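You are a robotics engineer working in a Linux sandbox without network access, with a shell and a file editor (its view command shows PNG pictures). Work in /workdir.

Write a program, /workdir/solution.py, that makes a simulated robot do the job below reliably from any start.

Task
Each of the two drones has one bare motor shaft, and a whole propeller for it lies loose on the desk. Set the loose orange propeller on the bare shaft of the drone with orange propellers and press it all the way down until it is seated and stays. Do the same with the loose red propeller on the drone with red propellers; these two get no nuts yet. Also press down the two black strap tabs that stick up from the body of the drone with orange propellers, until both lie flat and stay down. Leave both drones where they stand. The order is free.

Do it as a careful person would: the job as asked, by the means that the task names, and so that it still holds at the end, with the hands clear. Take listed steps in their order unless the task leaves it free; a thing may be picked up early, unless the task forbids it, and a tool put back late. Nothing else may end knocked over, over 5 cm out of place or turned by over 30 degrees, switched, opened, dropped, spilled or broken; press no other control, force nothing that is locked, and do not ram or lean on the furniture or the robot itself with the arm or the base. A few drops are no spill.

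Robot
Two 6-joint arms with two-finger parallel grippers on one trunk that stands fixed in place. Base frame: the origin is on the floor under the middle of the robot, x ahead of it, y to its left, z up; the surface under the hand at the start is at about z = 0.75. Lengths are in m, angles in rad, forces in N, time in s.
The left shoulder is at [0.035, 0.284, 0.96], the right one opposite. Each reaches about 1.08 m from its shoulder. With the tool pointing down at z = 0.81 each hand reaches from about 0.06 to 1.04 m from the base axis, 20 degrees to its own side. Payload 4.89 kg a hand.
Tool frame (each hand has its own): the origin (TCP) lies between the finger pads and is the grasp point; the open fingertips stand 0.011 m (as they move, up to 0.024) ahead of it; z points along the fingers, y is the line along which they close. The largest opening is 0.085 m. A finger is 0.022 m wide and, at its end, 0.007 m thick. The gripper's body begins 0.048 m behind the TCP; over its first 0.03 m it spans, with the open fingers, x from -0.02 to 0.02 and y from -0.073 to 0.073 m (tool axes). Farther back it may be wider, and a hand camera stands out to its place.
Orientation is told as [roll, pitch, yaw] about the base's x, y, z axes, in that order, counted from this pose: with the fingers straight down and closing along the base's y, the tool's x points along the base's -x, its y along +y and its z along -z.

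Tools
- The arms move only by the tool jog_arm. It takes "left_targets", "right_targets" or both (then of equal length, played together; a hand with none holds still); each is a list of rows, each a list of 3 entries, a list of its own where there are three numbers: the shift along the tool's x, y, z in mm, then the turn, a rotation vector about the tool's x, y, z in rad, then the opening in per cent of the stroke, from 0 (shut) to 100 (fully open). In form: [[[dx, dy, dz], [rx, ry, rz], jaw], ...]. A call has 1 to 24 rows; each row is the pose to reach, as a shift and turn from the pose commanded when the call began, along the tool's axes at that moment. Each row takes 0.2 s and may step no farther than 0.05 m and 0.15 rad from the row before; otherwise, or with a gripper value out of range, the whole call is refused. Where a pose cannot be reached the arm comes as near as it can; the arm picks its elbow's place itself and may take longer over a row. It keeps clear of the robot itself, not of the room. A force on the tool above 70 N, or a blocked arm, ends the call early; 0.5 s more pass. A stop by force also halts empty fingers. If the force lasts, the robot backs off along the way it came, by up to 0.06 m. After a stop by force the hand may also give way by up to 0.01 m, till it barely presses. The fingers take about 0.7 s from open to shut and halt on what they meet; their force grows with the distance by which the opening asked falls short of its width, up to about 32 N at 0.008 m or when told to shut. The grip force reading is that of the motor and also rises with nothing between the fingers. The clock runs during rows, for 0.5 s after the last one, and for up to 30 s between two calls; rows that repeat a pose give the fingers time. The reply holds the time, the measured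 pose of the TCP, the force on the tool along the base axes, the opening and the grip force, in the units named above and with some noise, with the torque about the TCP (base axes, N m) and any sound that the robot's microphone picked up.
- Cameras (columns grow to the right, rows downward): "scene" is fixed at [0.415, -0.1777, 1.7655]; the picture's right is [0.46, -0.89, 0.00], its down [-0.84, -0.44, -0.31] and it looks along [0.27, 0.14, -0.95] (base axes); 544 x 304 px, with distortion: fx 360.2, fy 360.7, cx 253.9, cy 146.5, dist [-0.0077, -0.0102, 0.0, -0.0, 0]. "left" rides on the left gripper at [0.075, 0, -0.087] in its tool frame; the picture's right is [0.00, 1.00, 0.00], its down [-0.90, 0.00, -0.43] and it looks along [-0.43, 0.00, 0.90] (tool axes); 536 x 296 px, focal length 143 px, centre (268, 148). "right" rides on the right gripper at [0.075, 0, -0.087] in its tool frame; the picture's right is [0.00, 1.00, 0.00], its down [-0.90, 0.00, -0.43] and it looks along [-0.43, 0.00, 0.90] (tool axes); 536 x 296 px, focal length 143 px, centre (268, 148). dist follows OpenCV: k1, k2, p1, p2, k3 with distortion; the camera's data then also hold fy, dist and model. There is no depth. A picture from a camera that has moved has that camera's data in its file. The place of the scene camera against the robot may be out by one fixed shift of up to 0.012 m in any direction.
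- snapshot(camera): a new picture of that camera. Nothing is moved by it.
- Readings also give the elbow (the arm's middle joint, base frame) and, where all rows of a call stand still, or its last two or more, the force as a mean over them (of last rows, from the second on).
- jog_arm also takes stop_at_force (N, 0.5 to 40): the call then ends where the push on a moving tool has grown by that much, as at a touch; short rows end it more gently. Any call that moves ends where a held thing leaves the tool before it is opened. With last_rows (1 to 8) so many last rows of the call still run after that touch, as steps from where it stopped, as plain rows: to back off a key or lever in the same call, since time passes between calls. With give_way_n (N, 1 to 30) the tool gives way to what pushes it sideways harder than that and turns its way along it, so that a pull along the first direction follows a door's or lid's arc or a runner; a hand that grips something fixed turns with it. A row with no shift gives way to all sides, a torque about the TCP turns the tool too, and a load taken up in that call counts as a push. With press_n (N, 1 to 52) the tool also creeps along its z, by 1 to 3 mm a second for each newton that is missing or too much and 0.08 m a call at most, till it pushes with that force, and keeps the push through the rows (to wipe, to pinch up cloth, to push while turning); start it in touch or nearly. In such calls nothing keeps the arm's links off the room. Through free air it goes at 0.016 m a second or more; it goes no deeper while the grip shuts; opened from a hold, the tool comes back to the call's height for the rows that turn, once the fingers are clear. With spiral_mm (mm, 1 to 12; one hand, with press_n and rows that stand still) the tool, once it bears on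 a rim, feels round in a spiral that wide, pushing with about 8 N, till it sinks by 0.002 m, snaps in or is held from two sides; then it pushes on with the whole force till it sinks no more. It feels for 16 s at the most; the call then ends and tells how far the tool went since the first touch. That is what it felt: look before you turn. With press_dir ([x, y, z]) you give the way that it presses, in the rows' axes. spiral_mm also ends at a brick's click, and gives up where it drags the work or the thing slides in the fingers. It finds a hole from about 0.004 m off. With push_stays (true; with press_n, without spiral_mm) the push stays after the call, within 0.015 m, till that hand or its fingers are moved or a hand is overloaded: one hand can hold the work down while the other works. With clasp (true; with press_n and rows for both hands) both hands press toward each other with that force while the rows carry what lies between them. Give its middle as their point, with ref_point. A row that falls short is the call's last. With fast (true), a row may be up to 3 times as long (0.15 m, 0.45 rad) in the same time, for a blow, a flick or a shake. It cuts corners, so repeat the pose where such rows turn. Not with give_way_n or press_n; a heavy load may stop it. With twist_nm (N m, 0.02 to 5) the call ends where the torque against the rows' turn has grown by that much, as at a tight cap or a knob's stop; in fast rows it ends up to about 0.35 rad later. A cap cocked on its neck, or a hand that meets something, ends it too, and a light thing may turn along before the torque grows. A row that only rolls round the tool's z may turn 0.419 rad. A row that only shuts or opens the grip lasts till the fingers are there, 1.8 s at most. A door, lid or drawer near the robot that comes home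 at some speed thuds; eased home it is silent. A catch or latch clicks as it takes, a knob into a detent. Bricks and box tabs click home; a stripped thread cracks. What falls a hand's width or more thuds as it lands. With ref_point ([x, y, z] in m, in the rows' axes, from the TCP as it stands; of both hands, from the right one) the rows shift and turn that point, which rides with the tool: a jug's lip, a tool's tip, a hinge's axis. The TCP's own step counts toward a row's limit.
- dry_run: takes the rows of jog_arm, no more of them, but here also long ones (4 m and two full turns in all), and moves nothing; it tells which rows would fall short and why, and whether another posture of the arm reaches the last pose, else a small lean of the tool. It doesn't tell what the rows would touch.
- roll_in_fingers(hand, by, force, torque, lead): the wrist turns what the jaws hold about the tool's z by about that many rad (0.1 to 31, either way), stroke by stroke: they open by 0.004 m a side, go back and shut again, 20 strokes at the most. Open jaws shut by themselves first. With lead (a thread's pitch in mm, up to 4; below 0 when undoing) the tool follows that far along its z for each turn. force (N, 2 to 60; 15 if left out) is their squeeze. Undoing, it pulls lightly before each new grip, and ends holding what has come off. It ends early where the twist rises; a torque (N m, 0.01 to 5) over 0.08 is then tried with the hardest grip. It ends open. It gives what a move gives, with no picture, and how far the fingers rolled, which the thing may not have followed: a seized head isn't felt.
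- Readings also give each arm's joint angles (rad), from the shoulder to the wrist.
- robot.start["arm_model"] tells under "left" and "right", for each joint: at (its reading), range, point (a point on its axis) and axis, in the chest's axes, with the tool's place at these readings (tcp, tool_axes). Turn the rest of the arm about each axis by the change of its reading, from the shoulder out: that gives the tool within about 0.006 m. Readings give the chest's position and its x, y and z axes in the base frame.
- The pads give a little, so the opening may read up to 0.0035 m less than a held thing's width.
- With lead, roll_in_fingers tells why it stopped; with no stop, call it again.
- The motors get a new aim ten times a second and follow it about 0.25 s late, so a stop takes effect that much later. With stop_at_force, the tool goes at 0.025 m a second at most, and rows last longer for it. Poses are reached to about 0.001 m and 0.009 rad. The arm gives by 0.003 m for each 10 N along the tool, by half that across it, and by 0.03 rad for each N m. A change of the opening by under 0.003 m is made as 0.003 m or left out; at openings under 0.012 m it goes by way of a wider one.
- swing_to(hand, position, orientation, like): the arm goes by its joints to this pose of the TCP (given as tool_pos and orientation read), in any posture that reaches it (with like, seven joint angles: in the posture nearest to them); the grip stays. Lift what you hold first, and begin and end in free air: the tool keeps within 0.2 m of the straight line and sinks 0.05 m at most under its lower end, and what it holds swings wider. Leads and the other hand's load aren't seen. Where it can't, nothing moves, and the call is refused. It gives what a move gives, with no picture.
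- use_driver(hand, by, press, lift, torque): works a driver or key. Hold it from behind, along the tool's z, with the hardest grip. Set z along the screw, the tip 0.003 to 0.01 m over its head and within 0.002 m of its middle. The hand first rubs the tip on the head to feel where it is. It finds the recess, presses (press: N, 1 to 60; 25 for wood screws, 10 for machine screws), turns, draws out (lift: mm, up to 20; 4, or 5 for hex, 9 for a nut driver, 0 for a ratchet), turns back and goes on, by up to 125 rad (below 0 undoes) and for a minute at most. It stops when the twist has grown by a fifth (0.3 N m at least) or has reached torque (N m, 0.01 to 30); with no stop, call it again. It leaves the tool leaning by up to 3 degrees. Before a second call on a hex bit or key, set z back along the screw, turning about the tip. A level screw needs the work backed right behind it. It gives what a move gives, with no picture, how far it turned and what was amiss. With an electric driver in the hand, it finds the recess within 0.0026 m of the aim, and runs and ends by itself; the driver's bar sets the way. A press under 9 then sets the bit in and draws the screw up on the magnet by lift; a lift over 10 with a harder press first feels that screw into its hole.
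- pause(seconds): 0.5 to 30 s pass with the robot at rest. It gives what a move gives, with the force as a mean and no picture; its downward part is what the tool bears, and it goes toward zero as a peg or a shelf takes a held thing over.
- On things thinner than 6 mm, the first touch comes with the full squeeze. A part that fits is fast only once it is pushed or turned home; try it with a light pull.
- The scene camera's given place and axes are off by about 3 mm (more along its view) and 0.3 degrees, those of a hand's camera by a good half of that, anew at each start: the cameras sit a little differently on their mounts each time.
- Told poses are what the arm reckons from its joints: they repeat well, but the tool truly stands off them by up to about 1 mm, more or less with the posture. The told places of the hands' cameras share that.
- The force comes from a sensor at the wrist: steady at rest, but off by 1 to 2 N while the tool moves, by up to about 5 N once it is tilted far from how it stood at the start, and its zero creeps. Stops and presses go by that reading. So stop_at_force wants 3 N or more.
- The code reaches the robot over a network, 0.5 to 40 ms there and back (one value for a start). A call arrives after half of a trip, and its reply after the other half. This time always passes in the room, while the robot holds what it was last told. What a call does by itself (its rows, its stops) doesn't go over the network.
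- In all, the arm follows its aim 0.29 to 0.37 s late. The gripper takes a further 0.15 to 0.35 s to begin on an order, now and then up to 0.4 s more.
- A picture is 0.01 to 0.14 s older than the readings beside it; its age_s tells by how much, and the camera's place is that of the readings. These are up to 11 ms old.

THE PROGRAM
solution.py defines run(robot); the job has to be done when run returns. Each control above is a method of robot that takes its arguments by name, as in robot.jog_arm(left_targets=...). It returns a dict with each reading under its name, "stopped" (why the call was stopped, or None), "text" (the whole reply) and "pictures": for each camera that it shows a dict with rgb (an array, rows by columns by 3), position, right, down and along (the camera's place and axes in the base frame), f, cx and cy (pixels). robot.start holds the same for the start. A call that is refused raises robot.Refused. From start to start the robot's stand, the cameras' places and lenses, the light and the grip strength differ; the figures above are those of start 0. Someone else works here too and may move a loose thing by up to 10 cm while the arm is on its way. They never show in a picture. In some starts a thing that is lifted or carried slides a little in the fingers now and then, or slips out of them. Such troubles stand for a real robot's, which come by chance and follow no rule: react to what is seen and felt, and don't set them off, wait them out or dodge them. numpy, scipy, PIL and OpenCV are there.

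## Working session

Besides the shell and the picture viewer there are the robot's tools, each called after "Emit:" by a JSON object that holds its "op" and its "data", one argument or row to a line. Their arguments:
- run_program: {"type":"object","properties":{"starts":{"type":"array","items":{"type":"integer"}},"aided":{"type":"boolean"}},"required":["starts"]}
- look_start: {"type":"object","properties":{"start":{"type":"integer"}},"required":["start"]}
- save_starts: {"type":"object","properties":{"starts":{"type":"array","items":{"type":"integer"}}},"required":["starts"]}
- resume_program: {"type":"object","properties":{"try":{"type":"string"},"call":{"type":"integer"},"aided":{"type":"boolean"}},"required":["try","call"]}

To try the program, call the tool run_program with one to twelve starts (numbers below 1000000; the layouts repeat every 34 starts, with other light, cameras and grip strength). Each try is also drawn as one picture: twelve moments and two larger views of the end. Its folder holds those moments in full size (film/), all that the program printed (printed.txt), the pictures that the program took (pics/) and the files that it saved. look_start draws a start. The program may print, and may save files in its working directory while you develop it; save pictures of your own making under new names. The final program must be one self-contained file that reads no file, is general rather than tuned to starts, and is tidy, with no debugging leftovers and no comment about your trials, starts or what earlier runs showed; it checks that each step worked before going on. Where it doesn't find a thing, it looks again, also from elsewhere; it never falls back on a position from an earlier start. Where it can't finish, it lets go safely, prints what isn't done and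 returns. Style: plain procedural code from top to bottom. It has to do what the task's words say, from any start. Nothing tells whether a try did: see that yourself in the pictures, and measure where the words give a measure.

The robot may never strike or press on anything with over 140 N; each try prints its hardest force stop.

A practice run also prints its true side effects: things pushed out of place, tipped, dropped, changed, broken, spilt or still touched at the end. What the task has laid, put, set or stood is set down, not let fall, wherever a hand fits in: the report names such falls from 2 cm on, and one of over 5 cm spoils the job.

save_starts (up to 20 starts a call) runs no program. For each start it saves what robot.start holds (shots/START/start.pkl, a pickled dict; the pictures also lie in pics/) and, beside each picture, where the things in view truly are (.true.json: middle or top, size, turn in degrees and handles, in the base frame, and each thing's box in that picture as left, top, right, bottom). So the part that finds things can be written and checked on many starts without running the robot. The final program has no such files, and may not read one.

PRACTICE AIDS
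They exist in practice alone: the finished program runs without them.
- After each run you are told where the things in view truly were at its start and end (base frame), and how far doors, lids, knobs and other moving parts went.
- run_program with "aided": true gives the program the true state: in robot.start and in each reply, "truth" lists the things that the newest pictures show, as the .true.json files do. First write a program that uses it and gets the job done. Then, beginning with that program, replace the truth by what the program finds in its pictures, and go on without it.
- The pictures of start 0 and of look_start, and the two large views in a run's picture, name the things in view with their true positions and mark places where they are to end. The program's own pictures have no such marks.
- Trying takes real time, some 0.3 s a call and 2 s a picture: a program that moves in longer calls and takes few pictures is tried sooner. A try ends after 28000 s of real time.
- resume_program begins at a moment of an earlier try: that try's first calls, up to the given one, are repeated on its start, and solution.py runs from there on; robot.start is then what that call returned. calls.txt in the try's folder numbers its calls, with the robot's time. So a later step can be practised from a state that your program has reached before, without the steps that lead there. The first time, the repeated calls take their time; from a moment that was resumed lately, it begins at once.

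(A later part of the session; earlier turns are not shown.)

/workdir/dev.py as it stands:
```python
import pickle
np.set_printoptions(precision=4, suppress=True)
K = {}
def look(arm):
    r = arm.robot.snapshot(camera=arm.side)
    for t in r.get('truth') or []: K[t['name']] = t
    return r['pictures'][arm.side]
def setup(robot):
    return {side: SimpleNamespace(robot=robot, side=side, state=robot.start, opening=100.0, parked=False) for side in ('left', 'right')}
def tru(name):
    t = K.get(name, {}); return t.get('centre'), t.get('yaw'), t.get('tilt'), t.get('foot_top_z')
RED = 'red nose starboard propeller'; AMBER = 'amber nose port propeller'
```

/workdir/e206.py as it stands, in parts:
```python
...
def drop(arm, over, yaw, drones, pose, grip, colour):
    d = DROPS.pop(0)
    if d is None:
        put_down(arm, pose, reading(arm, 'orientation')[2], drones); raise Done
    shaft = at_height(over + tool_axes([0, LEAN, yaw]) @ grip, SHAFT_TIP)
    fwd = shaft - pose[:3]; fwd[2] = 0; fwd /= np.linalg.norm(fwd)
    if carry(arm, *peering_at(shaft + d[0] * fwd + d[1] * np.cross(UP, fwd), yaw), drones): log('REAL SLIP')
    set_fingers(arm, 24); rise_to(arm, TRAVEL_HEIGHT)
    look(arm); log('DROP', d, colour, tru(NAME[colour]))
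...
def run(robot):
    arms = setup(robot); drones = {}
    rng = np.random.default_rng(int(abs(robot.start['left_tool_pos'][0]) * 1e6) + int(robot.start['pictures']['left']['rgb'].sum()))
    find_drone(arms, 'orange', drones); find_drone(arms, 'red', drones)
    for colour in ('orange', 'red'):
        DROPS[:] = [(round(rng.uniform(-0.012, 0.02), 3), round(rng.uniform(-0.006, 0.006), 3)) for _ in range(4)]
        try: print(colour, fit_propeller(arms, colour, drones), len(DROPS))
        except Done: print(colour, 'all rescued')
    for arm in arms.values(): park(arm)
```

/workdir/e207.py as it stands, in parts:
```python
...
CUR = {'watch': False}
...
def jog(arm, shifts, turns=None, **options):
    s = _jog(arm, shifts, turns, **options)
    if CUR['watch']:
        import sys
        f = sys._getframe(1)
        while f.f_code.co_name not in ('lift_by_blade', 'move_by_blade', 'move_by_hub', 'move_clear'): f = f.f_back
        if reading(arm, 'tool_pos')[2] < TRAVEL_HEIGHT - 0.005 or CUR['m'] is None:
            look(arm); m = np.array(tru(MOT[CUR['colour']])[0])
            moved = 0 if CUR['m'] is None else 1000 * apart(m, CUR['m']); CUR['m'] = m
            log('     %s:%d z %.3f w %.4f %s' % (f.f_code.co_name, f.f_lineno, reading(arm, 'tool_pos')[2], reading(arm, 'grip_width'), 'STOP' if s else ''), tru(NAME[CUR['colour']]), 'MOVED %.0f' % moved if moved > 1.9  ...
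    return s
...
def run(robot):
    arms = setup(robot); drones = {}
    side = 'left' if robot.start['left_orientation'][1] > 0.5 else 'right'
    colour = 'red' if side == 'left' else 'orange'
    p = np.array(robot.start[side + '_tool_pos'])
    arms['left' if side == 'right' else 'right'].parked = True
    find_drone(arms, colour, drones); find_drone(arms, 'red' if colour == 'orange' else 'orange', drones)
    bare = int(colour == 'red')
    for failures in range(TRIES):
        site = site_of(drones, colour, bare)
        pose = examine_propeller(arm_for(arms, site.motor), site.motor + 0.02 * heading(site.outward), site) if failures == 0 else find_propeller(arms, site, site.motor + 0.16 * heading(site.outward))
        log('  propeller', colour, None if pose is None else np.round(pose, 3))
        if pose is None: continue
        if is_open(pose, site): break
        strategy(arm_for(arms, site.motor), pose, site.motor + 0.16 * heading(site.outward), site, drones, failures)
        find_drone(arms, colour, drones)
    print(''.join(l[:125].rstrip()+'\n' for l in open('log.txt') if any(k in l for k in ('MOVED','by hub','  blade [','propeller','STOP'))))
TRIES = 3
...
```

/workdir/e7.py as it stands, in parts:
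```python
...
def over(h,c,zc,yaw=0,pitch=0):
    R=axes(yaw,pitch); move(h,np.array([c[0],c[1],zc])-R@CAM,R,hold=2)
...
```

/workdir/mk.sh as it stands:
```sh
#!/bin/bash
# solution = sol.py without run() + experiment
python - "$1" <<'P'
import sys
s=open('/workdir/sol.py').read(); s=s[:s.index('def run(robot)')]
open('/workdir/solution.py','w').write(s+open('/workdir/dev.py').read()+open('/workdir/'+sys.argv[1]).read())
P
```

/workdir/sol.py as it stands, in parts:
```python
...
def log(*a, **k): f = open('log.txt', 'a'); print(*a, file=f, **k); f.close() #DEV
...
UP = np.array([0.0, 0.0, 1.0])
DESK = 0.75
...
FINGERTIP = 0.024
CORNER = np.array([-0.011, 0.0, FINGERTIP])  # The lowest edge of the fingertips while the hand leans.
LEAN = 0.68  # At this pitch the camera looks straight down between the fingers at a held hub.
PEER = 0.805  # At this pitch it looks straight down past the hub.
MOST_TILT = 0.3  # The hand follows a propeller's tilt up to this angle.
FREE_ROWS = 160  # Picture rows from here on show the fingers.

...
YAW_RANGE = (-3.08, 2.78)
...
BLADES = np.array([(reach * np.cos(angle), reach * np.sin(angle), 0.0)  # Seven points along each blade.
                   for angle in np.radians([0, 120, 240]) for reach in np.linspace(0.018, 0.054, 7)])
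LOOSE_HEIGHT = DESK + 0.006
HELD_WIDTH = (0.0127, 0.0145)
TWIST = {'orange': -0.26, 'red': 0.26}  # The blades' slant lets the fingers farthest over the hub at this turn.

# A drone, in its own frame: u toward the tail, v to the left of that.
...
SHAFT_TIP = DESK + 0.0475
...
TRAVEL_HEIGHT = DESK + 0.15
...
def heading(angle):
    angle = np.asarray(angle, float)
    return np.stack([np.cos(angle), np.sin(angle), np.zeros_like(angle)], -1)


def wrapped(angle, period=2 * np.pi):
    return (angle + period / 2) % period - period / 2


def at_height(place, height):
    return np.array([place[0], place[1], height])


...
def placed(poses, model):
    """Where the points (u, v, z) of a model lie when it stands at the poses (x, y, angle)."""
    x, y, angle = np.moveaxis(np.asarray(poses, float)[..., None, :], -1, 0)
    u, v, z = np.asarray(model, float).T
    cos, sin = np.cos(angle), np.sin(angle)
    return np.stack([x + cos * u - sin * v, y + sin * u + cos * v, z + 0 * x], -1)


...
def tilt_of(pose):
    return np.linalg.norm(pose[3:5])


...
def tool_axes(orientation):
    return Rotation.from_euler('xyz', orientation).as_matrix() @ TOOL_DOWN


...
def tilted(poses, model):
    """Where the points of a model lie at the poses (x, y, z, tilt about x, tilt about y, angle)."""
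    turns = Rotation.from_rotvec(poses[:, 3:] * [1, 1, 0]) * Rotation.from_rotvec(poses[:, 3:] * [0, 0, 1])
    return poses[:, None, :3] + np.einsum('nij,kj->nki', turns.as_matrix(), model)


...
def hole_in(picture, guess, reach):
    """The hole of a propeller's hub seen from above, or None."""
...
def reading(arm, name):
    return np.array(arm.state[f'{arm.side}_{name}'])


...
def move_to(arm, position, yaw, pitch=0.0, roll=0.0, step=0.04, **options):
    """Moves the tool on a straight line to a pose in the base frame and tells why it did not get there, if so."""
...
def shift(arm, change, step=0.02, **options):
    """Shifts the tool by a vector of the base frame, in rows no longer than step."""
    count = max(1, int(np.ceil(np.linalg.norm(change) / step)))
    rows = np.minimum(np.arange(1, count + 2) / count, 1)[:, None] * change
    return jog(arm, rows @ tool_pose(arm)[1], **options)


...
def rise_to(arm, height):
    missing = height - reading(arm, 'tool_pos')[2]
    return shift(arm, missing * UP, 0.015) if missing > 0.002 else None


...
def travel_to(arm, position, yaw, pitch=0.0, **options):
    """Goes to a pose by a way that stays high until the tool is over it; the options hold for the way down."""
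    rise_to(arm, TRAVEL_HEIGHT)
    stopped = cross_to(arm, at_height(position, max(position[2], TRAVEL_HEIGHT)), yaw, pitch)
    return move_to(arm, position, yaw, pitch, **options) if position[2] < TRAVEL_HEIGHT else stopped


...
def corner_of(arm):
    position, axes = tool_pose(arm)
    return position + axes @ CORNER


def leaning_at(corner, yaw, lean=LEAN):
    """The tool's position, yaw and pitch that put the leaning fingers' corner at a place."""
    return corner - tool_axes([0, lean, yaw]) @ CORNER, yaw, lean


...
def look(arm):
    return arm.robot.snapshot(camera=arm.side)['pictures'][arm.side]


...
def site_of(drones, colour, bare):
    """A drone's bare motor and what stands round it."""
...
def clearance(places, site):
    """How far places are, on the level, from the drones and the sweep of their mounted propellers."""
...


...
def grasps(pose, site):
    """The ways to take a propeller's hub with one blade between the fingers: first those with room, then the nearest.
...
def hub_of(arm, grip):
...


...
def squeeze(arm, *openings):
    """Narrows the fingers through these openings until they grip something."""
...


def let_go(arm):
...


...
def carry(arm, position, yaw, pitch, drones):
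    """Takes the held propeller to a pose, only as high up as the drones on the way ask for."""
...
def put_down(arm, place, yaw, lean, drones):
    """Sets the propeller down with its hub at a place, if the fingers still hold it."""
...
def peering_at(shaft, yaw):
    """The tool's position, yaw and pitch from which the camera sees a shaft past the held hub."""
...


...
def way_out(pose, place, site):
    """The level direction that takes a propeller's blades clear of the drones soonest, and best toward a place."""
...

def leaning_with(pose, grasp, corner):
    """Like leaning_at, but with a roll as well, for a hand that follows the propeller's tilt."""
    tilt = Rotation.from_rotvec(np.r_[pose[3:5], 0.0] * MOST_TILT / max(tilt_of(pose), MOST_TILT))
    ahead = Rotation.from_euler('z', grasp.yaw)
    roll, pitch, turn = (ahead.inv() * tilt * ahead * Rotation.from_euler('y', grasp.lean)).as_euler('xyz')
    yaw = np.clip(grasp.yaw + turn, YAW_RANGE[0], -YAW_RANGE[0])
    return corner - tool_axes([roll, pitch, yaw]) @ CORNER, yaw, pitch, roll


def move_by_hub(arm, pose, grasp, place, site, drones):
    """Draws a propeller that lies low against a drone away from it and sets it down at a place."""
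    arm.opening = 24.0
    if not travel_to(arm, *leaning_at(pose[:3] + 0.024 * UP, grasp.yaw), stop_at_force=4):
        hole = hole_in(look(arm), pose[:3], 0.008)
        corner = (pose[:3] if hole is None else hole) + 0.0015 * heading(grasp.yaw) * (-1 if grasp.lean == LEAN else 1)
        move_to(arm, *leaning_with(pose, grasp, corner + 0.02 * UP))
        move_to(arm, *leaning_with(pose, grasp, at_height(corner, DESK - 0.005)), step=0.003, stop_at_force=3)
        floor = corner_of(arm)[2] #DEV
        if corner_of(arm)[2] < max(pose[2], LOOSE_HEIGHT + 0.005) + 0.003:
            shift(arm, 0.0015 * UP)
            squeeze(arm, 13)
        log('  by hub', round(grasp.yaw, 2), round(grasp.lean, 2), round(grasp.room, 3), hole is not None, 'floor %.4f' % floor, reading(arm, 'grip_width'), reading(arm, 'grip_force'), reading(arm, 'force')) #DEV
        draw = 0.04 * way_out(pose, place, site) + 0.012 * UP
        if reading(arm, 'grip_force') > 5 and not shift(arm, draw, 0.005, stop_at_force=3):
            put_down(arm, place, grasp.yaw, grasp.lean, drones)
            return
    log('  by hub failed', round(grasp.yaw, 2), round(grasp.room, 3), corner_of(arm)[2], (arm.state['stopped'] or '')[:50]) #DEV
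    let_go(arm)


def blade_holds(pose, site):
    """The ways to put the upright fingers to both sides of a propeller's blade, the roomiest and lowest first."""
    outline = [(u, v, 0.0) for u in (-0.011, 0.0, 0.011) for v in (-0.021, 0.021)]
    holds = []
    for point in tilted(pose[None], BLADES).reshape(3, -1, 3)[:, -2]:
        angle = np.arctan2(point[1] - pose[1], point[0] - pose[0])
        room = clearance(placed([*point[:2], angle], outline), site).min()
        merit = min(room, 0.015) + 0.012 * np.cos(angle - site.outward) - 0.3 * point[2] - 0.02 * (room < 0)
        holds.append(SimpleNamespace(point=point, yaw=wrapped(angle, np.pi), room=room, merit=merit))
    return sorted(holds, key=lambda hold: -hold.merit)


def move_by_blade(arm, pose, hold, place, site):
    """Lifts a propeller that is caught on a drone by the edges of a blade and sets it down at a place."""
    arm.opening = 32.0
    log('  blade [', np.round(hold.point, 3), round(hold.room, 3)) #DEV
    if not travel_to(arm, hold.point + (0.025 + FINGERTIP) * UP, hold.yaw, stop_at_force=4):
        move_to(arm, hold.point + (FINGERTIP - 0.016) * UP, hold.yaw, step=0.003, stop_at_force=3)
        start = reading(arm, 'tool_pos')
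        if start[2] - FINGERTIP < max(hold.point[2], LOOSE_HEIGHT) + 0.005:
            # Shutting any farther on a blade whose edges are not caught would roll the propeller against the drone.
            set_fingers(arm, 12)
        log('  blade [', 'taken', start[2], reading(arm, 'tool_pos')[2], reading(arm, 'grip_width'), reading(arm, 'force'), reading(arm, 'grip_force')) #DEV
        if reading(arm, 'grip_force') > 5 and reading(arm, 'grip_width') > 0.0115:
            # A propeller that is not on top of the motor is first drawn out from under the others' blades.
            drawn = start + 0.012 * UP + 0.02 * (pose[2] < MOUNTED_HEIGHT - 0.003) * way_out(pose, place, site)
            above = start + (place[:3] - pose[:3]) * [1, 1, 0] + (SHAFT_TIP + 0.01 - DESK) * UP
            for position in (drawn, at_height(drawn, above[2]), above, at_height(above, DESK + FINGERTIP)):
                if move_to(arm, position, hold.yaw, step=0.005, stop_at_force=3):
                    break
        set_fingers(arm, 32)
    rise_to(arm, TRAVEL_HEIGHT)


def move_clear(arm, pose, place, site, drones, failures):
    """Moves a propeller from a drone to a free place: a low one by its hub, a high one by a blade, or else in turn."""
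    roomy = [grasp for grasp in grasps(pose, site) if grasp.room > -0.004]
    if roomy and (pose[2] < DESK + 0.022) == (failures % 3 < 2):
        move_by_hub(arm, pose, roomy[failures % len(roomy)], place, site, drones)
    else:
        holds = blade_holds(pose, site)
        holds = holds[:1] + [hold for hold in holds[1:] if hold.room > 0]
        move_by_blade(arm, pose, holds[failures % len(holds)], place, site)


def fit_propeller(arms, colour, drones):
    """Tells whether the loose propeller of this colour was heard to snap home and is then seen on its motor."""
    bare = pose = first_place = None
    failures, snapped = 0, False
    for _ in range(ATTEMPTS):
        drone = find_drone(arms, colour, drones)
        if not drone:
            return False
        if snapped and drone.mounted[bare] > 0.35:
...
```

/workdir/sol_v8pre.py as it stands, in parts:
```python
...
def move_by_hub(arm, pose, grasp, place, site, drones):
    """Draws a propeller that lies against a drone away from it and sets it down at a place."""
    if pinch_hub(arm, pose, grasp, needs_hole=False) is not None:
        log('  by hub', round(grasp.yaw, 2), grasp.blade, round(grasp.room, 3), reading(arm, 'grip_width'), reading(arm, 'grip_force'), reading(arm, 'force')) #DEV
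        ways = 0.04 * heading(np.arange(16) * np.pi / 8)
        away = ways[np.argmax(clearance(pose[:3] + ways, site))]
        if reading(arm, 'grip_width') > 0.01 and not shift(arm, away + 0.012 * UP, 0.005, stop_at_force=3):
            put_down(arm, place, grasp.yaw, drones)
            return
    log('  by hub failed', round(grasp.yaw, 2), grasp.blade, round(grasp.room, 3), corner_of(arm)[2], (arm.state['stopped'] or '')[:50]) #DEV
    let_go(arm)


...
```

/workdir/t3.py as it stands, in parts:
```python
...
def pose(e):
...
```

Emit:
{"op": "resume_program", "data": {
  "try": "087_start70",
  "call": 108,
  "aided": true
}}

```text
start 70: the program ran to its end; ended at 292 s after 73 calls; force stops 0; side effects: amber drone prop2 tipped; picture: runs/088_start70/film.png
truly, at the start (base frame, m): amber drone nose port motor middle [0.745, -0.205, 0.776], turned to -0.0 degrees (shut 0.0, open 360.0); red drone nose starboard motor middle [0.765, 0.209, 0.776], turned to 0.0 degrees (shut 0.0, open 360.0); amber drone nose strap tab middle [0.839, -0.075, 0.808], turned to 70.0 degrees (shut 0.0, open 70.0); amber drone tail strap tab middle [0.864, -0.201, 0.817], turned to 70.0 degrees (shut 0.0, open 70.0); red drone nose strap tab middle [0.827, 0.147, 0.796], turned to -0.0 degrees (shut 0.0, open 70.0); red drone nose battery strap middle [0.822, 0.122, 0.79], slid to -0.0 (shut -0.003, open 0.003); red-propeller drone middle [0.817, 0.109, 0.777], turned -99.0 degrees; red nose port propeller middle [0.74, 0.019, 0.786], turned -89.0 degrees; red drone nose port motor middle [0.736, 0.031, 0.775], turned to 0.3 degrees (shut 0.0, open 360.0); red nose starboard propeller middle [0.763, 0.371, 0.754], turned -90.0 degrees; red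 drone tail battery strap middle [0.861, 0.09, 0.792], slid to -0.0 (shut -0.003, open 0.003); red tail starboard propeller middle [0.894, 0.199, 0.786], turned -90.0 degrees; red drone tail strap tab middle [0.857, 0.065, 0.797], turned to -0.0 degrees (shut 0.0, open 70.0); tied strap bundle middle [0.881, 0.246, 0.77], turned -88.0 degrees; red drone tail starboard motor middle [0.897, 0.187, 0.776], turned to -0.3 degrees (shut 0.0, open 360.0); red drone power socket middle [0.915, 0.099, 0.807], turned to 8.0 degrees (shut -15.0, open 45.0)
truly, at the end (base frame, m): amber drone nose port motor middle [0.745, -0.205, 0.776], turned to 8.1 degrees (shut 0.0, open 360.0); red drone nose starboard motor middle [0.766, 0.209, 0.776], turned to 0.0 degrees (shut 0.0, open 360.0); amber drone nose strap tab middle [0.834, -0.107, 0.81], turned to -0.0 degrees (shut 0.0, open 70.0); amber drone tail strap tab middle [0.87, -0.168, 0.81], turned to -0.0 degrees (shut 0.0, open 70.0); amber drone power socket middle [0.921, -0.149, 0.805], turned to 32.0 degrees (shut -15.0, open 45.0); amber drone tail battery strap middle [0.873, -0.146, 0.797], slid to 0.0002 (shut -0.003, open 0.003); amber drone nose battery strap middle [0.831, -0.13, 0.797], slid to 0.0 (shut -0.003, open 0.003); amber drone power wires middle [0.91, -0.14, 0.787], turned to -0.1 degrees (shut -10.0, open 10.0); propeller nut middle [0.877, -0.228, 0.795], turned -90.0 degrees; amber tail port propeller middle [0.868, -0.221, 0.788], turned -90.0 degrees; amber tail starboard propeller middle [0.907, -0.061, 0.788], turned -90.0 degrees; amber-propeller drone middle [0.825, -0.126, 0.777], turned -99.0 degrees; amber drone tail port motor middle [0.877, -0.228, 0.776], turned to -0.0 degrees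 (shut 0.0, open 360.0); amber drone tail starboard motor middle [0.906, -0.046, 0.776], turned to -0.0 degrees (shut 0.0, open 360.0); desk pad middle [0.825, -0.097, 0.751], turned -89.0 degrees; propeller nut middle [0.868, 0.009, 0.793], turned -90.0 degrees
truly, parts that move: amber drone nose port motor turns from 0 (shut) to 360 (open) degrees: -0 at the start, -0 to 10.4 on the way, 8.1 at the end; red drone nose starboard motor turns from 0 (shut) to 360 (open) degrees: 0 at the start, 0 to 0 on the way, 0 at the end; amber drone nose strap tab turns from 0 (shut) to 70 (open) degrees: 70 at the start, -0 to 70 on the way, -0 at the end; amber drone tail strap tab turns from 0 (shut) to 70 (open) degrees: 70 at the start, -0 to 70 on the way, -0 at the end; red drone nose strap tab turns from 0 (shut) to 70 (open) degrees: -0 at the start, -0 to -0 on the way, -0 at the end; red drone nose battery strap slides from -3 (shut) to 3 (open) mm: -0 at the start, -0 to -0 on the way, -0 at the end; red drone nose port motor turns from 0 (shut) to 360 (open) degrees: 0.3 at the start, 0.3 to 0.3 on the way, 0.3 at the end; red drone tail battery strap slides from -3 (shut) to 3 (open) mm: -0 at the start, -0 to -0 on the way, 0 at the end
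  propeller orange [ 0.751 -0.223  0.779  0.826  0.242 -0.235]
  blade [ [ 0.716 -0.25   0.761] 0.022
     move_by_blade:795 z 0.779 w 0.0268 STOP ([0.741, -0.233, 0.774], -142.0, 50, [0.716, 0.833])
  blade [ taken 0.7786 0.7787 0.01 [0.5 0.  0.3] 0.1
  propeller orange [ 0.75  -0.225  0.78   0.835  0.267 -0.22 ]
  blade [ [ 0.794 -0.227  0.762] 0.005
     move_by_blade:795 z 0.779 w 0.0276 STOP ([0.74, -0.234, 0.774], -140.0, 48, [0.717, 0.831])
  blade [ taken 0.7786 0.7793 0.0144 [ 0.5 -0.4  2.5] 18.1
     move_by_blade:806 z 0.780 w 0.0088 STOP ([0.736, -0.229, 0.779], -166.0, 77, [0.707, 0.851])
  propeller orange [ 0.747 -0.226  0.78   0.824  0.175 -0.307]
  blade [ [ 0.71  -0.251  0.762] 0.026
     move_by_blade:795 z 0.779 w 0.0276 STOP ([0.736, -0.234, 0.774], -147.0, 49, [0.716, 0.831])
  blade [ taken 0.7786 0.7786 0.0108 [0.  0.2 0.4] 0.2
```

```bash
cd /workdir && python - <<'P'
s=open('sol.py').read()
old=s[s.index('def blade_holds('):s.index('def move_by_blade(')]
new='''def blade_holds(pose, site):
    """The ways to take a blade by its edges with upright fingers: first the roomy, low and not too slanted ones."""
    outline = [(u, v, 0.0) for u in (-0.011, 0.0, 0.011) for v in (-0.021, 0.021)]
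    normal = tilted(pose[None], [UP])[0, 0] - pose[:3]
    holds = []
    for point in tilted(pose[None], BLADES).reshape(3, -1, 3)[:, -2]:
        along = (point - pose[:3]) / np.linalg.norm(point - pose[:3])
        angle, slant = np.arctan2(along[1], along[0]), abs(np.cross(normal, along)[2])
        room = clearance(placed([*point[:2], angle], outline), site).min() + max(0.0, point[2] - SHAFT_TIP)
        merit = (min(room, 0.015) - 0.02 * (room < 0) + 0.012 * np.cos(angle - site.outward)
                 - 0.3 * point[2] - 0.5 * max(0.0, slant - 0.52))
        holds.append(SimpleNamespace(point=point, yaw=wrapped(angle, np.pi), room=room, merit=merit))
    return sorted(holds, key=lambda hold: -hold.merit)


'''
s=s.replace(old,new)
open('sol.py','w').write(s)
P
cat > t_b.py <<'P'
import numpy as np, sol, sol_v8c, re, glob
from types import SimpleNamespace as NS
np.set_printoptions(precision=3, suppress=True)
site=sol.site_of({'orange':NS(pose=np.array([0.825,-0.126,-0.16]))},'orange',0)
for h in sol.blade_holds(np.array([0.751,-0.223,0.779,0.826,0.242,-0.235]),site): print(h)
# compare first choices on all logged blade rescues
n=ch=0
for f in sorted(glob.glob('runs/0[6-8]*/log.txt')):
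    dr={}; pose=None
    for l in open(f):
        num=lambda: [float(v) for v in re.findall(r'-?\d+\.\d*(?:e-?\d+)?',l)]
        if l.startswith('  drone'):
            d=np.array(num()[:3]); dr['orange' if d[1]<-0.02 else 'red']=NS(pose=d)
        elif l.startswith('  propeller') and 'None' not in l: pose=np.array(num()); col=l.split()[1]
        elif l.startswith('  blade [ taken') and pose is not None and len(pose)==6 and col in dr:
            site=sol.site_of(dr,col,int(col=='red'))
            a,b=sol.blade_holds(pose,site)[0],sol_v8c.blade_holds(pose,site)[0]
            n+=1
            if np.abs(a.point-b.point).max()>1e-6: ch+=1; print(f[5:16],col,pose,round(np.degrees(sol.tilt_of(pose))),'new',a.point,round(a.room,3),'old',b.point,l[16:60].strip())
print(n,ch)
P
python t_b.py; ./mk.sh e207.py
```

```text
namespace(point=array([ 0.742, -0.193,  0.815]), yaw=np.float64(-1.2802771243357305), room=np.float64(0.0057623937140848895), merit=np.float64(-0.24965988986480933))
namespace(point=array([ 0.716, -0.25 ,  0.761]), yaw=np.float64(0.6477141673792826), room=np.float64(0.023933028508758294), merit=np.float64(-0.27220870632145444))
namespace(point=array([ 0.795, -0.226,  0.761]), yaw=np.float64(-0.07223321406236383), room=np.float64(0.00678870893763274), merit=np.float64(-0.29157596314127643))
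086_start7/ orange [ 0.687 -0.186  0.785 -0.56  -0.078  0.417] 32 new [ 0.681 -0.227  0.81 ] 0.013 old [ 0.649 -0.163  0.767] 0.7798 0.7803 0.0161 [-0.6 -0.4  2.4] 20.5
088_start70 orange [ 0.751 -0.223  0.779  0.826  0.242 -0.235] 49 new [ 0.742 -0.193  0.815] 0.008 old [ 0.716 -0.25   0.761] 0.7786 0.7787 0.01 [0.5 0.  0.3] 0.1
088_start70 orange [ 0.75  -0.225  0.78   0.835  0.267 -0.22 ] 50 new [ 0.741 -0.196  0.817] 0.008 old [ 0.715 -0.252  0.762] 0.7786 0.7793 0.0144 [ 0.5 -0.4  2.5] 18.1
088_start70 orange [ 0.747 -0.226  0.78   0.824  0.175 -0.307] 48 new [ 0.74  -0.195  0.816] 0.006 old [ 0.71  -0.25   0.762] 0.7786 0.7786 0.0108 [0.  0.2 0.4] 0.2
26 4
```

Emit:
{"op": "resume_program", "data": {
  "try": "087_start70",
  "call": 108,
  "aided": true
}}

```text
start 70: the program ran to its end; ended at 298 s after 77 calls; force stops 0; side effects: amber drone prop2 tipped; picture: runs/089_start70/film.png
truly, at the start (base frame, m): amber drone nose port motor middle [0.745, -0.205, 0.776], turned to -0.0 degrees (shut 0.0, open 360.0); red drone nose starboard motor middle [0.765, 0.209, 0.776], turned to 0.0 degrees (shut 0.0, open 360.0); amber drone nose strap tab middle [0.839, -0.075, 0.808], turned to 70.0 degrees (shut 0.0, open 70.0); amber drone tail strap tab middle [0.864, -0.201, 0.817], turned to 70.0 degrees (shut 0.0, open 70.0); red drone nose strap tab middle [0.827, 0.147, 0.796], turned to -0.0 degrees (shut 0.0, open 70.0); red drone nose battery strap middle [0.822, 0.122, 0.79], slid to -0.0 (shut -0.003, open 0.003); red-propeller drone middle [0.817, 0.109, 0.777], turned -99.0 degrees; red nose port propeller middle [0.74, 0.019, 0.786], turned -89.0 degrees; red drone nose port motor middle [0.736, 0.031, 0.775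], turned to 0.3 degrees (shut 0.0, open 360.0); red nose starboard propeller middle [0.763, 0.371, 0.754], turned -90.0 degrees; red drone tail battery strap middle [0.861, 0.09, 0.792], slid to -0.0 (shut -0.003, open 0.003); red tail starboard propeller middle [0.894, 0.199, 0.786], turned -90.0 degrees; red drone tail strap tab middle [0.857, 0.065, 0.797], turned to -0.0 degrees (shut 0.0, open 70.0); tied strap bundle middle [0.881, 0.246, 0.77], turned -88.0 degrees; red drone tail starboard motor middle [0.897, 0.187, 0.776], turned to -0.3 degrees (shut 0.0, open 360.0); red drone power socket middle [0.915, 0.099, 0.807], turned to 8.0 degrees (shut -15.0, open 45.0)
truly, at the end (base frame, m): amber drone nose port motor middle [0.745, -0.206, 0.776], turned to 8.0 degrees (shut 0.0, open 360.0); red drone nose starboard motor middle [0.766, 0.209, 0.776], turned to 0.0 degrees (shut 0.0, open 360.0); amber drone nose strap tab middle [0.834, -0.107, 0.81], turned to -0.0 degrees (shut 0.0, open 70.0); amber drone tail strap tab middle [0.87, -0.168, 0.81], turned to -0.0 degrees (shut 0.0, open 70.0); amber drone power socket middle [0.921, -0.149, 0.805], turned to 32.0 degrees (shut -15.0, open 45.0); amber drone tail battery strap middle [0.873, -0.146, 0.797], slid to 0.0002 (shut -0.003, open 0.003); amber drone nose battery strap middle [0.831, -0.13, 0.797], slid to 0.0 (shut -0.003, open 0.003); amber drone power wires middle [0.91, -0.14, 0.787], turned to -0.1 degrees (shut -10.0, open 10.0); propeller nut middle [0.878, -0.228, 0.795], turned -90.0 degrees; amber tail port propeller middle [0.868, -0.221, 0.788], turned -90.0 degrees; amber tail starboard propeller middle [0.907, -0.061, 0.788], turned -90.0 degrees; amber-propeller drone middle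 [0.825, -0.126, 0.777], turned -99.0 degrees; amber drone tail port motor middle [0.878, -0.228, 0.776], turned to -0.0 degrees (shut 0.0, open 360.0); amber drone tail starboard motor middle [0.906, -0.046, 0.776], turned to -0.0 degrees (shut 0.0, open 360.0); desk pad middle [0.825, -0.097, 0.751], turned -89.0 degrees; propeller nut middle [0.868, 0.009, 0.793], turned -90.0 degrees
truly, parts that move: amber drone nose port motor turns from 0 (shut) to 360 (open) degrees: -0 at the start, -0 to 8 on the way, 8 at the end; red drone nose starboard motor turns from 0 (shut) to 360 (open) degrees: 0 at the start, 0 to 0 on the way, 0 at the end; amber drone nose strap tab turns from 0 (shut) to 70 (open) degrees: 70 at the start, -0 to 70 on the way, -0 at the end; amber drone tail strap tab turns from 0 (shut) to 70 (open) degrees: 70 at the start, -0 to 70 on the way, -0 at the end; red drone nose strap tab turns from 0 (shut) to 70 (open) degrees: -0 at the start, -0 to -0 on the way, -0 at the end; red drone nose battery strap slides from -3 (shut) to 3 (open) mm: -0 at the start, -0 to -0 on the way, -0 at the end; red drone nose port motor turns from 0 (shut) to 360 (open) degrees: 0.3 at the start, 0.3 to 0.3 on the way, 0.3 at the end; red drone tail battery strap slides from -3 (shut) to 3 (open) mm: -0 at the start, -0 to -0 on the way, 0 at the end
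  propeller orange [ 0.751 -0.224  0.778  0.851  0.233 -0.23 ]
  blade [ [ 0.742 -0.195  0.816] 0.007
  blade [ taken 0.8235 0.8235 0.01 [ 0.3  0.3 -0.1] 0.1
  propeller orange [ 0.74  -0.238  0.776  0.746  0.071 -0.416]
  blade [ [ 0.783 -0.251  0.76 ] 0.01
     move_by_blade:798 z 0.778 w 0.0272 STOP ([0.728, -0.246, 0.77], -147.0, 36, [0.724, 0.816])
  blade [ taken 0.7783 0.7783 0.0156 [0.7 0.  0.3] 23.8
     move_by_blade:809 z 0.835 w 0.0084 STOP ([0.703, -0.256, 0.757], 112.0, 180, [0.753, 0.761])
  propeller orange [ 0.708 -0.27   0.76  -0.072 -0.021 -0.146]
  blade [ [ 0.69  -0.225  0.756] 0.019
     move_by_blade:798 z 0.779 w 0.0272 STOP ([0.703, -0.256, 0.757], 112.0, 180, [0.753, 0.761])
  blade [ taken 0.7787 0.7793 0.01 [ 0.1 -0.1  1.6] 0.1
```

```bash
cd /workdir && python - <<'P'
s=open('sol.py').read(); o=open('sol_v8c.py').read()
s=s.replace(s[s.index('def blade_holds('):s.index('def move_by_blade(')], o[o.index('def blade_holds('):o.index('def move_by_blade(')])
open('sol_v8.py','w').write(s)
s=s.replace('''def move_clear(arm''','''def lay_flatter(arm, pose, site):
    """Draws the foot of a propeller that leans steeply away from its support, with a low blade between the fingers."""
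    hold = min(blade_holds(pose, site), key=lambda hold: hold.point[2] - min(hold.room, 0.02))
    arm.opening = 24.0
    if not travel_to(arm, hold.point + (0.025 + FINGERTIP) * UP, hold.yaw, stop_at_force=4):
        move_to(arm, hold.point + (FINGERTIP - 0.016) * UP, hold.yaw, step=0.003, stop_at_force=3)
        shift(arm, 0.0015 * UP)
        shift(arm, 0.05 * heading(np.arctan2(-pose[3], pose[4])), 0.005, stop_at_force=3)
    rise_to(arm, TRAVEL_HEIGHT)


def move_clear(arm''')
s=s.replace('''    if roomy and (pose[2] <''','''    if tilt_of(pose) > 0.65 and failures % 3 < 2:
        lay_flatter(arm, pose, site)
    elif roomy and (pose[2] <''')
open('sol.py','w').write(s)
P
sed -i "s/('lift_by_blade', /('lay_flatter', /" e206.py e207.py; sed -i "s/'MOVED','by hub'/'MOVED','lay_flatter','by hub'/" e207.py; ./mk.sh e207.py
```

```text
(no output)
```

Emit:
{"op": "resume_program", "data": {
  "try": "087_start70",
  "call": 108,
  "aided": true
}}

```text
start 70: the program ran to its end; ended at 284 s after 67 calls; force stops 0; side effects: amber drone prop2 tipped; picture: runs/090_start70/film.png
truly, at the start (base frame, m): amber drone nose port motor middle [0.745, -0.205, 0.776], turned to -0.0 degrees (shut 0.0, open 360.0); red drone nose starboard motor middle [0.765, 0.209, 0.776], turned to 0.0 degrees (shut 0.0, open 360.0); amber drone nose strap tab middle [0.839, -0.075, 0.808], turned to 70.0 degrees (shut 0.0, open 70.0); amber drone tail strap tab middle [0.864, -0.201, 0.817], turned to 70.0 degrees (shut 0.0, open 70.0); red drone nose strap tab middle [0.827, 0.147, 0.796], turned to -0.0 degrees (shut 0.0, open 70.0); red drone nose battery strap middle [0.822, 0.122, 0.79], slid to -0.0 (shut -0.003, open 0.003); red-propeller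 drone middle [0.817, 0.109, 0.777], turned -99.0 degrees; red nose port propeller middle [0.74, 0.019, 0.786], turned -89.0 degrees; red drone nose port motor middle [0.736, 0.031, 0.775], turned to 0.3 degrees (shut 0.0, open 360.0); red nose starboard propeller middle [0.763, 0.371, 0.754], turned -90.0 degrees; red drone tail battery strap middle [0.861, 0.09, 0.792], slid to -0.0 (shut -0.003, open 0.003); red tail starboard propeller middle [0.894, 0.199, 0.786], turned -90.0 degrees; red drone tail strap tab middle [0.857, 0.065, 0.797], turned to -0.0 degrees (shut 0.0, open 70.0); tied strap bundle middle [0.881, 0.246, 0.77], turned -88.0 degrees; red drone tail starboard motor middle [0.897, 0.187, 0.776], turned to -0.3 degrees (shut 0.0, open 360.0); red drone power socket middle [0.915, 0.099, 0.807], turned to 8.0 degrees (shut -15.0, open 45.0)
truly, at the end (base frame, m): amber drone nose port motor middle [0.745, -0.206, 0.776], turned to 7.9 degrees (shut 0.0, open 360.0); red drone nose starboard motor middle [0.766, 0.209, 0.776], turned to 0.0 degrees (shut 0.0, open 360.0); amber drone nose strap tab middle [0.834, -0.107, 0.81], turned to -0.0 degrees (shut 0.0, open 70.0); amber drone tail strap tab middle [0.87, -0.168, 0.81], turned to -0.0 degrees (shut 0.0, open 70.0); amber nose port propeller middle [0.698, -0.361, 0.757], turned 169.0 degrees; propeller nut middle [0.878, -0.228, 0.795], turned -90.0 degrees; padded pouch middle [0.92, -0.377, 0.77]; amber tail port propeller middle [0.868, -0.221, 0.788], turned -90.0 degrees; amber drone tail port motor middle [0.878, -0.228, 0.776], turned to -0.0 degrees (shut 0.0, open 360.0); amber drone tail battery strap middle [0.873, -0.146, 0.797], slid to 0.0002 (shut -0.003, open 0.003);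 amber drone nose battery strap middle [0.831, -0.13, 0.797], slid to 0.0 (shut -0.003, open 0.003); speaker volume knob middle [1.0, -0.404, 0.777], turned to 130.0 degrees (shut 0.0, open 270.0); drone video goggles middle [0.793, -0.592, 0.801], turned -20.0 degrees; amber drone power socket middle [0.921, -0.149, 0.805], turned to 32.0 degrees (shut -15.0, open 45.0); main speaker middle [1.064, -0.358, 0.837], turned -93.0 degrees; amber-propeller drone middle [0.825, -0.126, 0.777], turned -99.0 degrees
truly, parts that move: amber drone nose port motor turns from 0 (shut) to 360 (open) degrees: -0 at the start, -0 to 7.9 on the way, 7.9 at the end; red drone nose starboard motor turns from 0 (shut) to 360 (open) degrees: 0 at the start, 0 to 0 on the way, 0 at the end; amber drone nose strap tab turns from 0 (shut) to 70 (open) degrees: 70 at the start, -0 to 70 on the way, -0 at the end; amber drone tail strap tab turns from 0 (shut) to 70 (open) degrees: 70 at the start, -0 to 70 on the way, -0 at the end; red drone nose strap tab turns from 0 (shut) to 70 (open) degrees: -0 at the start, -0 to -0 on the way, -0 at the end; red drone nose battery strap slides from -3 (shut) to 3 (open) mm: -0 at the start, -0 to -0 on the way, -0 at the end; red drone nose port motor turns from 0 (shut) to 360 (open) degrees: 0.3 at the start, 0.3 to 0.3 on the way, 0.3 at the end; red drone tail battery strap slides from -3 (shut) to 3 (open) mm: -0 at the start, -0 to -0 on the way, 0 at the end
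  propeller orange [ 0.751 -0.223  0.781  0.81   0.256 -0.237]
     lay_flatter:816 z 0.900 w 0.0204  ([0.741, -0.232, 0.775], -142.0, 50, [0.716, 0.833])
     lay_flatter:816 z 0.813 w 0.0204  ([0.741, -0.232, 0.775], -142.0, 50, [0.716, 0.833])
     lay_flatter:817 z 0.779 w 0.0204 STOP ([0.741, -0.233, 0.774], -142.0, 50, [0.716, 0.833])
     lay_flatter:818 z 0.780 w 0.0204  ([0.74, -0.233, 0.774], -142.0, 49, [0.716, 0.832])
     lay_flatter:819 z 0.780 w 0.0204  ([0.755, -0.27, 0.757], 170.0, 180, [0.753, 0.761])
  propeller orange [ 0.768 -0.273  0.762 -0.068 -0.059  0.882]
     move_by_hub:764 z 0.779 w 0.0200 STOP ([0.755, -0.27, 0.757], 170.0, 180, [0.753, 0.761])
  by hub -2.52 0.68 0.037 True floor 0.7541 0.0136 15.6 [-0.8 -1.4  0.9]
     move_by_hub:772 z 0.782 w 0.0132 STOP ([0.698, -0.361, 0.759], 169.0, 180, [0.754, 0.763])
  propeller orange [ 0.711 -0.363  0.756  0.     0.     0.863]
```

```bash
cd /workdir && cp sol_v8.py sol.py && diff <(grep -v '#DEV' sol.py) final_v8.py && echo same; cat e207.py > e208.py; cat >> e208.py <<'P'
MOST_TILT = 1.0
def strategy(arm, pose, place, site, drones, failures):
    CUR.update(watch=True, m=None, colour=site.colour)
    if tilt_of(pose) < 0.6: return move_clear(arm, pose, place, site, drones, failures)
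    grasp = max(grasps(pose, site), key=lambda g: pose[3] * np.sin(g.yaw) - pose[4] * np.cos(g.yaw))
    move_by_hub(arm, pose, grasp, place, site, drones)
    CUR['watch'] = False
def move_by_hub(arm, pose, grasp, place, site, drones):
    arm.opening = 28.0
    position, yaw, pitch, roll = leaning_with(pose, grasp, pose[:3] + 0.024 * UP)
    log('  by hub att', round(yaw, 2), round(pitch, 2), round(roll, 2), round(grasp.lean, 2))
    if not travel_to(arm, position, yaw, pitch, roll=roll, stop_at_force=4):
        hole = hole_in(look(arm), pose[:3], 0.008)
        corner = (pose[:3] if hole is None else hole) + 0.0015 * heading(grasp.yaw) * (-1 if grasp.lean == LEAN else 1)
        move_to(arm, *leaning_with(pose, grasp, at_height(corner, pose[2] - 0.008)), step=0.003, stop_at_force=3)
        floor = corner_of(arm)[2]
        if corner_of(arm)[2] < max(pose[2], LOOSE_HEIGHT + 0.005) + 0.003:
            shift(arm, 0.0015 * UP)
            squeeze(arm, 13)
        log('  by hub', round(grasp.yaw, 2), round(grasp.lean, 2), round(grasp.room, 3), hole is not None, 'floor %.4f' % floor, reading(arm, 'grip_width'), reading(arm, 'grip_force'), reading(arm, 'force'))
        draw = 0.04 * way_out(pose, place, site) + 0.012 * UP
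        if reading(arm, 'grip_force') > 5 and not shift(arm, draw, 0.005, stop_at_force=3):
            put_down(arm, place, grasp.yaw, grasp.lean, drones)
            return
    log('  by hub failed', round(grasp.yaw, 2), round(grasp.room, 3), corner_of(arm)[2], (arm.state['stopped'] or '')[:50])
    let_go(arm)
P
sed -i "s/('MOVED','lay_flatter',/('MOVED','move_by_hub',/" e208.py; ./mk.sh e208.py
```

```text
same
```

Emit:
{"op": "resume_program", "data": {
  "try": "087_start70",
  "call": 108,
  "aided": true
}}

```text
start 70: the program ran to its end; ended at 300 s after 79 calls; force stops 0; side effects: none; picture: runs/091_start70/film.png
truly, at the start (base frame, m): amber drone nose port motor middle [0.745, -0.205, 0.776], turned to -0.0 degrees (shut 0.0, open 360.0); red drone nose starboard motor middle [0.765, 0.209, 0.776], turned to 0.0 degrees (shut 0.0, open 360.0); amber drone nose strap tab middle [0.839, -0.075, 0.808], turned to 70.0 degrees (shut 0.0, open 70.0); amber drone tail strap tab middle [0.864, -0.201, 0.817], turned to 70.0 degrees (shut 0.0, open 70.0); red drone nose strap tab middle [0.827, 0.147, 0.796], turned to -0.0 degrees (shut 0.0, open 70.0); red drone nose battery strap middle [0.822, 0.122, 0.79], slid to -0.0 (shut -0.003, open 0.003); red-propeller drone middle [0.817, 0.109, 0.777], turned -99.0 degrees; red nose port propeller middle [0.74, 0.019, 0.786], turned -89.0 degrees; red drone nose port motor middle [0.736, 0.031, 0.775], turned to 0.3 degrees (shut 0.0, open 360.0); red nose starboard propeller middle [0.763, 0.371, 0.754], turned -90.0 degrees; red drone tail battery strap middle [0.861, 0.09, 0.792], slid to -0.0 (shut -0.003, open 0.003); red tail starboard propeller middle [0.894,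 0.199, 0.786], turned -90.0 degrees; red drone tail strap tab middle [0.857, 0.065, 0.797], turned to -0.0 degrees (shut 0.0, open 70.0); tied strap bundle middle [0.881, 0.246, 0.77], turned -88.0 degrees; red drone tail starboard motor middle [0.897, 0.187, 0.776], turned to -0.3 degrees (shut 0.0, open 360.0); red drone power socket middle [0.915, 0.099, 0.807], turned to 8.0 degrees (shut -15.0, open 45.0)
truly, at the end (base frame, m): amber drone nose port motor middle [0.745, -0.205, 0.776], turned to 6.9 degrees (shut 0.0, open 360.0); red drone nose starboard motor middle [0.766, 0.209, 0.776], turned to 0.0 degrees (shut 0.0, open 360.0); amber drone nose strap tab middle [0.834, -0.107, 0.81], turned to -0.0 degrees (shut 0.0, open 70.0); amber drone tail strap tab middle [0.87, -0.168, 0.81], turned to -0.0 degrees (shut 0.0, open 70.0); amber drone power socket middle [0.921, -0.149, 0.805], turned to 32.0 degrees (shut -15.0, open 45.0); amber drone tail battery strap middle [0.873, -0.146, 0.797], slid to 0.0002 (shut -0.003, open 0.003); amber drone nose battery strap middle [0.831, -0.13, 0.797], slid to 0.0 (shut -0.003, open 0.003); amber drone power wires middle [0.91, -0.14, 0.787], turned to -0.1 degrees (shut -10.0, open 10.0); propeller nut middle [0.877, -0.228, 0.795], turned -90.0 degrees; amber tail port propeller middle [0.868, -0.221, 0.788], turned -90.0 degrees; amber tail starboard propeller middle [0.907, -0.061, 0.788], turned -90.0 degrees; amber-propeller drone middle [0.825, -0.126, 0.777], turned -99.0 degrees; amber drone tail port motor middle [0.877, -0.228, 0.776], turned to -0.0 degrees (shut 0.0, open 360.0); amber drone tail starboard motor middle [0.906, -0.047, 0.776], turned to -0.0 degrees (shut 0.0, open 360.0); desk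 pad middle [0.825, -0.097, 0.751], turned -89.0 degrees; propeller nut middle [0.868, 0.009, 0.793], turned -90.0 degrees
truly, parts that move: amber drone nose port motor turns from 0 (shut) to 360 (open) degrees: -0 at the start, -0 to 7.9 on the way, 6.9 at the end; red drone nose starboard motor turns from 0 (shut) to 360 (open) degrees: 0 at the start, 0 to 0 on the way, 0 at the end; amber drone nose strap tab turns from 0 (shut) to 70 (open) degrees: 70 at the start, -0 to 70 on the way, -0 at the end; amber drone tail strap tab turns from 0 (shut) to 70 (open) degrees: 70 at the start, -0 to 70 on the way, -0 at the end; red drone nose strap tab turns from 0 (shut) to 70 (open) degrees: -0 at the start, -0 to -0 on the way, -0 at the end; red drone nose battery strap slides from -3 (shut) to 3 (open) mm: -0 at the start, -0 to -0 on the way, -0 at the end; red drone nose port motor turns from 0 (shut) to 360 (open) degrees: 0.3 at the start, 0.3 to 0.3 on the way, 0.3 at the end; red drone tail battery strap slides from -3 (shut) to 3 (open) mm: -0 at the start, -0 to -0 on the way, 0 at the end
  propeller orange [ 0.751 -0.224  0.779  0.821  0.243 -0.229]
  by hub att 1.7 0.05 0.19 0.89
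     move_by_hub:956 z 0.900 w 0.0236  ([0.741, -0.232, 0.775], -142.0, 50, [0.716, 0.833])
     move_by_hub:956 z 0.828 w 0.0236  ([0.741, -0.232, 0.775], -142.0, 50, [0.716, 0.833])
     move_by_hub:959 z 0.803 w 0.0236 STOP ([0.741, -0.232, 0.775], -142.0, 50, [0.716, 0.833])
     move_by_hub:962 z 0.805 w 0.0236  ([0.741, -0.232, 0.775], -142.0, 50, [0.716, 0.833])
  STOP stopped in row 5 (right hand): the held thing left the tool; the commanded pose is now the measured one [ 0.7566 -0.23
     move_by_hub:963 z 0.805 w 0.0124 STOP ([0.739, -0.235, 0.774], -139.0, 46, [0.718, 0.829])
  by hub 1.61 0.89 -0.01 False floor 0.7794 0.0124 3.6 [ 0.9  0.  -0.3]
  by hub failed 1.61 -0.01 0.7809622634689015 stopped in row 5 (right hand): the held thing left
     move_by_hub:970 z 0.805 w 0.0200  ([0.739, -0.235, 0.774], -139.0, 46, [0.718, 0.829])
  propeller orange [ 0.749 -0.226  0.78   0.822  0.247 -0.201]
  by hub att 1.72 0.04 0.17 0.89
     move_by_hub:956 z 0.900 w 0.0232  ([0.739, -0.235, 0.774], -139.0, 46, [0.718, 0.829])
     move_by_hub:956 z 0.828 w 0.0232  ([0.739, -0.235, 0.774], -139.0, 46, [0.718, 0.829])
     move_by_hub:959 z 0.802 w 0.0232 STOP ([0.739, -0.235, 0.773], -139.0, 46, [0.718, 0.829])
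     move_by_hub:962 z 0.803 w 0.0232  ([0.739, -0.235, 0.773], -139.0, 46, [0.718, 0.829])
     move_by_hub:963 z 0.803 w 0.0128  ([0.738, -0.236, 0.773], -138.0, 45, [0.719, 0.828])
  by hub 1.63 0.89 -0.008 False floor 0.7778 0.0128 17.7 [ 0.8  0.1 -0.1]
     move_by_hub:966 z 0.809 w 0.0108 STOP ([0.718, -0.25, 0.758], -129.0, 5, [0.747, 0.769])
  by hub failed 1.63 -0.008 0.7849972908227003 stopped in row 4 (right hand): the held thing left
     move_by_hub:970 z 0.809 w 0.0208  ([0.718, -0.25, 0.758], -129.0, 5, [0.747, 0.769])
  propeller orange [ 0.727 -0.239  0.761  0.194  0.001 -0.182]
  blade [ [ 0.696 -0.274  0.754] 0.057
     move_by_blade:795 z 0.777 w 0.0272 STOP ([0.718, -0.25, 0.758], -129.0, 5, [0.747, 0.769])
  blade [ taken 0.7767 0.7773 0.0112 [ 0.3 -0.6  2.2] 1.5
```

```bash
cd /workdir && python - <<'P'
s=open('sol.py').read()
s=s.replace("MOST_TILT = 0.3  # The hand follows a propeller's tilt up to this angle.\n","")
s=s.replace("HELD_WIDTH = (0.0127, 0.0145)\n","HELD_WIDTH = (0.0127, 0.0145)\nSTEEP = 0.65  # From this tilt on, a pinch on a blade would turn it over.\n")
old=s[s.index('def leaning_with('):s.index('def move_by_hub(')]
new='''def leaning_with(pose, grasp, corner):
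    """Like leaning_at, but with a roll as well, for a hand that follows the propeller's tilt as far as it may."""
    most = grasp.lean if tilt_of(pose) > STEEP else 0.3
    tilt = Rotation.from_rotvec(np.r_[pose[3:5], 0.0] * most / max(tilt_of(pose), most))
    ahead = Rotation.from_euler('z', grasp.yaw)
    roll, pitch, turn = (ahead.inv() * tilt * ahead * Rotation.from_euler('y', grasp.lean)).as_euler('xyz')
    yaw = np.clip(grasp.yaw + turn, YAW_RANGE[0], -YAW_RANGE[0])
    return corner - tool_axes([roll, pitch, yaw]) @ CORNER, yaw, pitch, roll


'''
s=s.replace(old,new)
s=s.replace('''    """Draws a propeller that lies low against a drone away from it and sets it down at a place."""
    arm.opening = 24.0
    if not travel_to(arm, *leaning_at(pose[:3] + 0.024 * UP, grasp.yaw), stop_at_force=4):
        hole = hole_in(look(arm), pose[:3], 0.008)
''','''    """Draws a propeller that lies against a drone away from it and sets it down at a place."""
    steep = tilt_of(pose) > STEEP
    arm.opening = 28.0 if steep else 24.0
    if not travel_to(arm, *leaning_at(pose[:3] + 0.024 * UP, grasp.yaw, 0.0 if steep else LEAN), stop_at_force=4):
        hole = None if steep else hole_in(look(arm), pose[:3], 0.008)
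''')
old=s[s.index('def move_clear('):s.index('def fit_propeller(')]
new='''def move_clear(arm, pose, place, site, drones, failures):
    """Moves a propeller from a drone to a free place: a low or steep one by its hub, any other by a blade.

    Every third try at a propeller that stays where it is goes the other way about it.
    """
    steep = tilt_of(pose) > STEEP
    choices = [grasp for grasp in grasps(pose, site) if grasp.room > -0.004]
    if steep:
        uphill = np.arctan2(pose[3], -pose[4])
        choices = [max(grasps(pose, site), key=lambda grasp: np.cos(grasp.yaw - uphill))]
    if choices and (steep or pose[2] < DESK + 0.022) == (failures % 3 < 2):
        move_by_hub(arm, pose, choices[failures % len(choices)], place, site, drones)
    else:
        holds = blade_holds(pose, site)
        holds = holds[:1] + [hold for hold in holds[1:] if hold.room > 0]
        move_by_blade(arm, pose, holds[failures % len(holds)], place, site)


'''
s=s.replace(old,new)
open('sol.py','w').write(s)
r=open('e206.py').read()
r=r.replace("if carry(arm, *peering_at(shaft + d[0] * fwd + d[1] * np.cross(UP, fwd), yaw), drones): log('REAL SLIP')",
"""if carry(arm, *peering_at(shaft + d[0] * fwd + d[1] * np.cross(UP, fwd), yaw), drones): log('REAL SLIP')
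    log('  drop height', hub_of(arm, grip)[2] - SHAFT_TIP)""")
r=r.replace("(round(rng.uniform(-0.012, 0.02), 3), round(rng.uniform(-0.006, 0.006), 3))","(round(rng.uniform(-0.035, 0.005), 3), round(rng.uniform(-0.018, 0.018), 3))")
open('e209.py','w').write(r)
P
grep -v '#DEV' sol.py | awk 'length>120'; ./mk.sh e209.py
```

```text
(no output)
```

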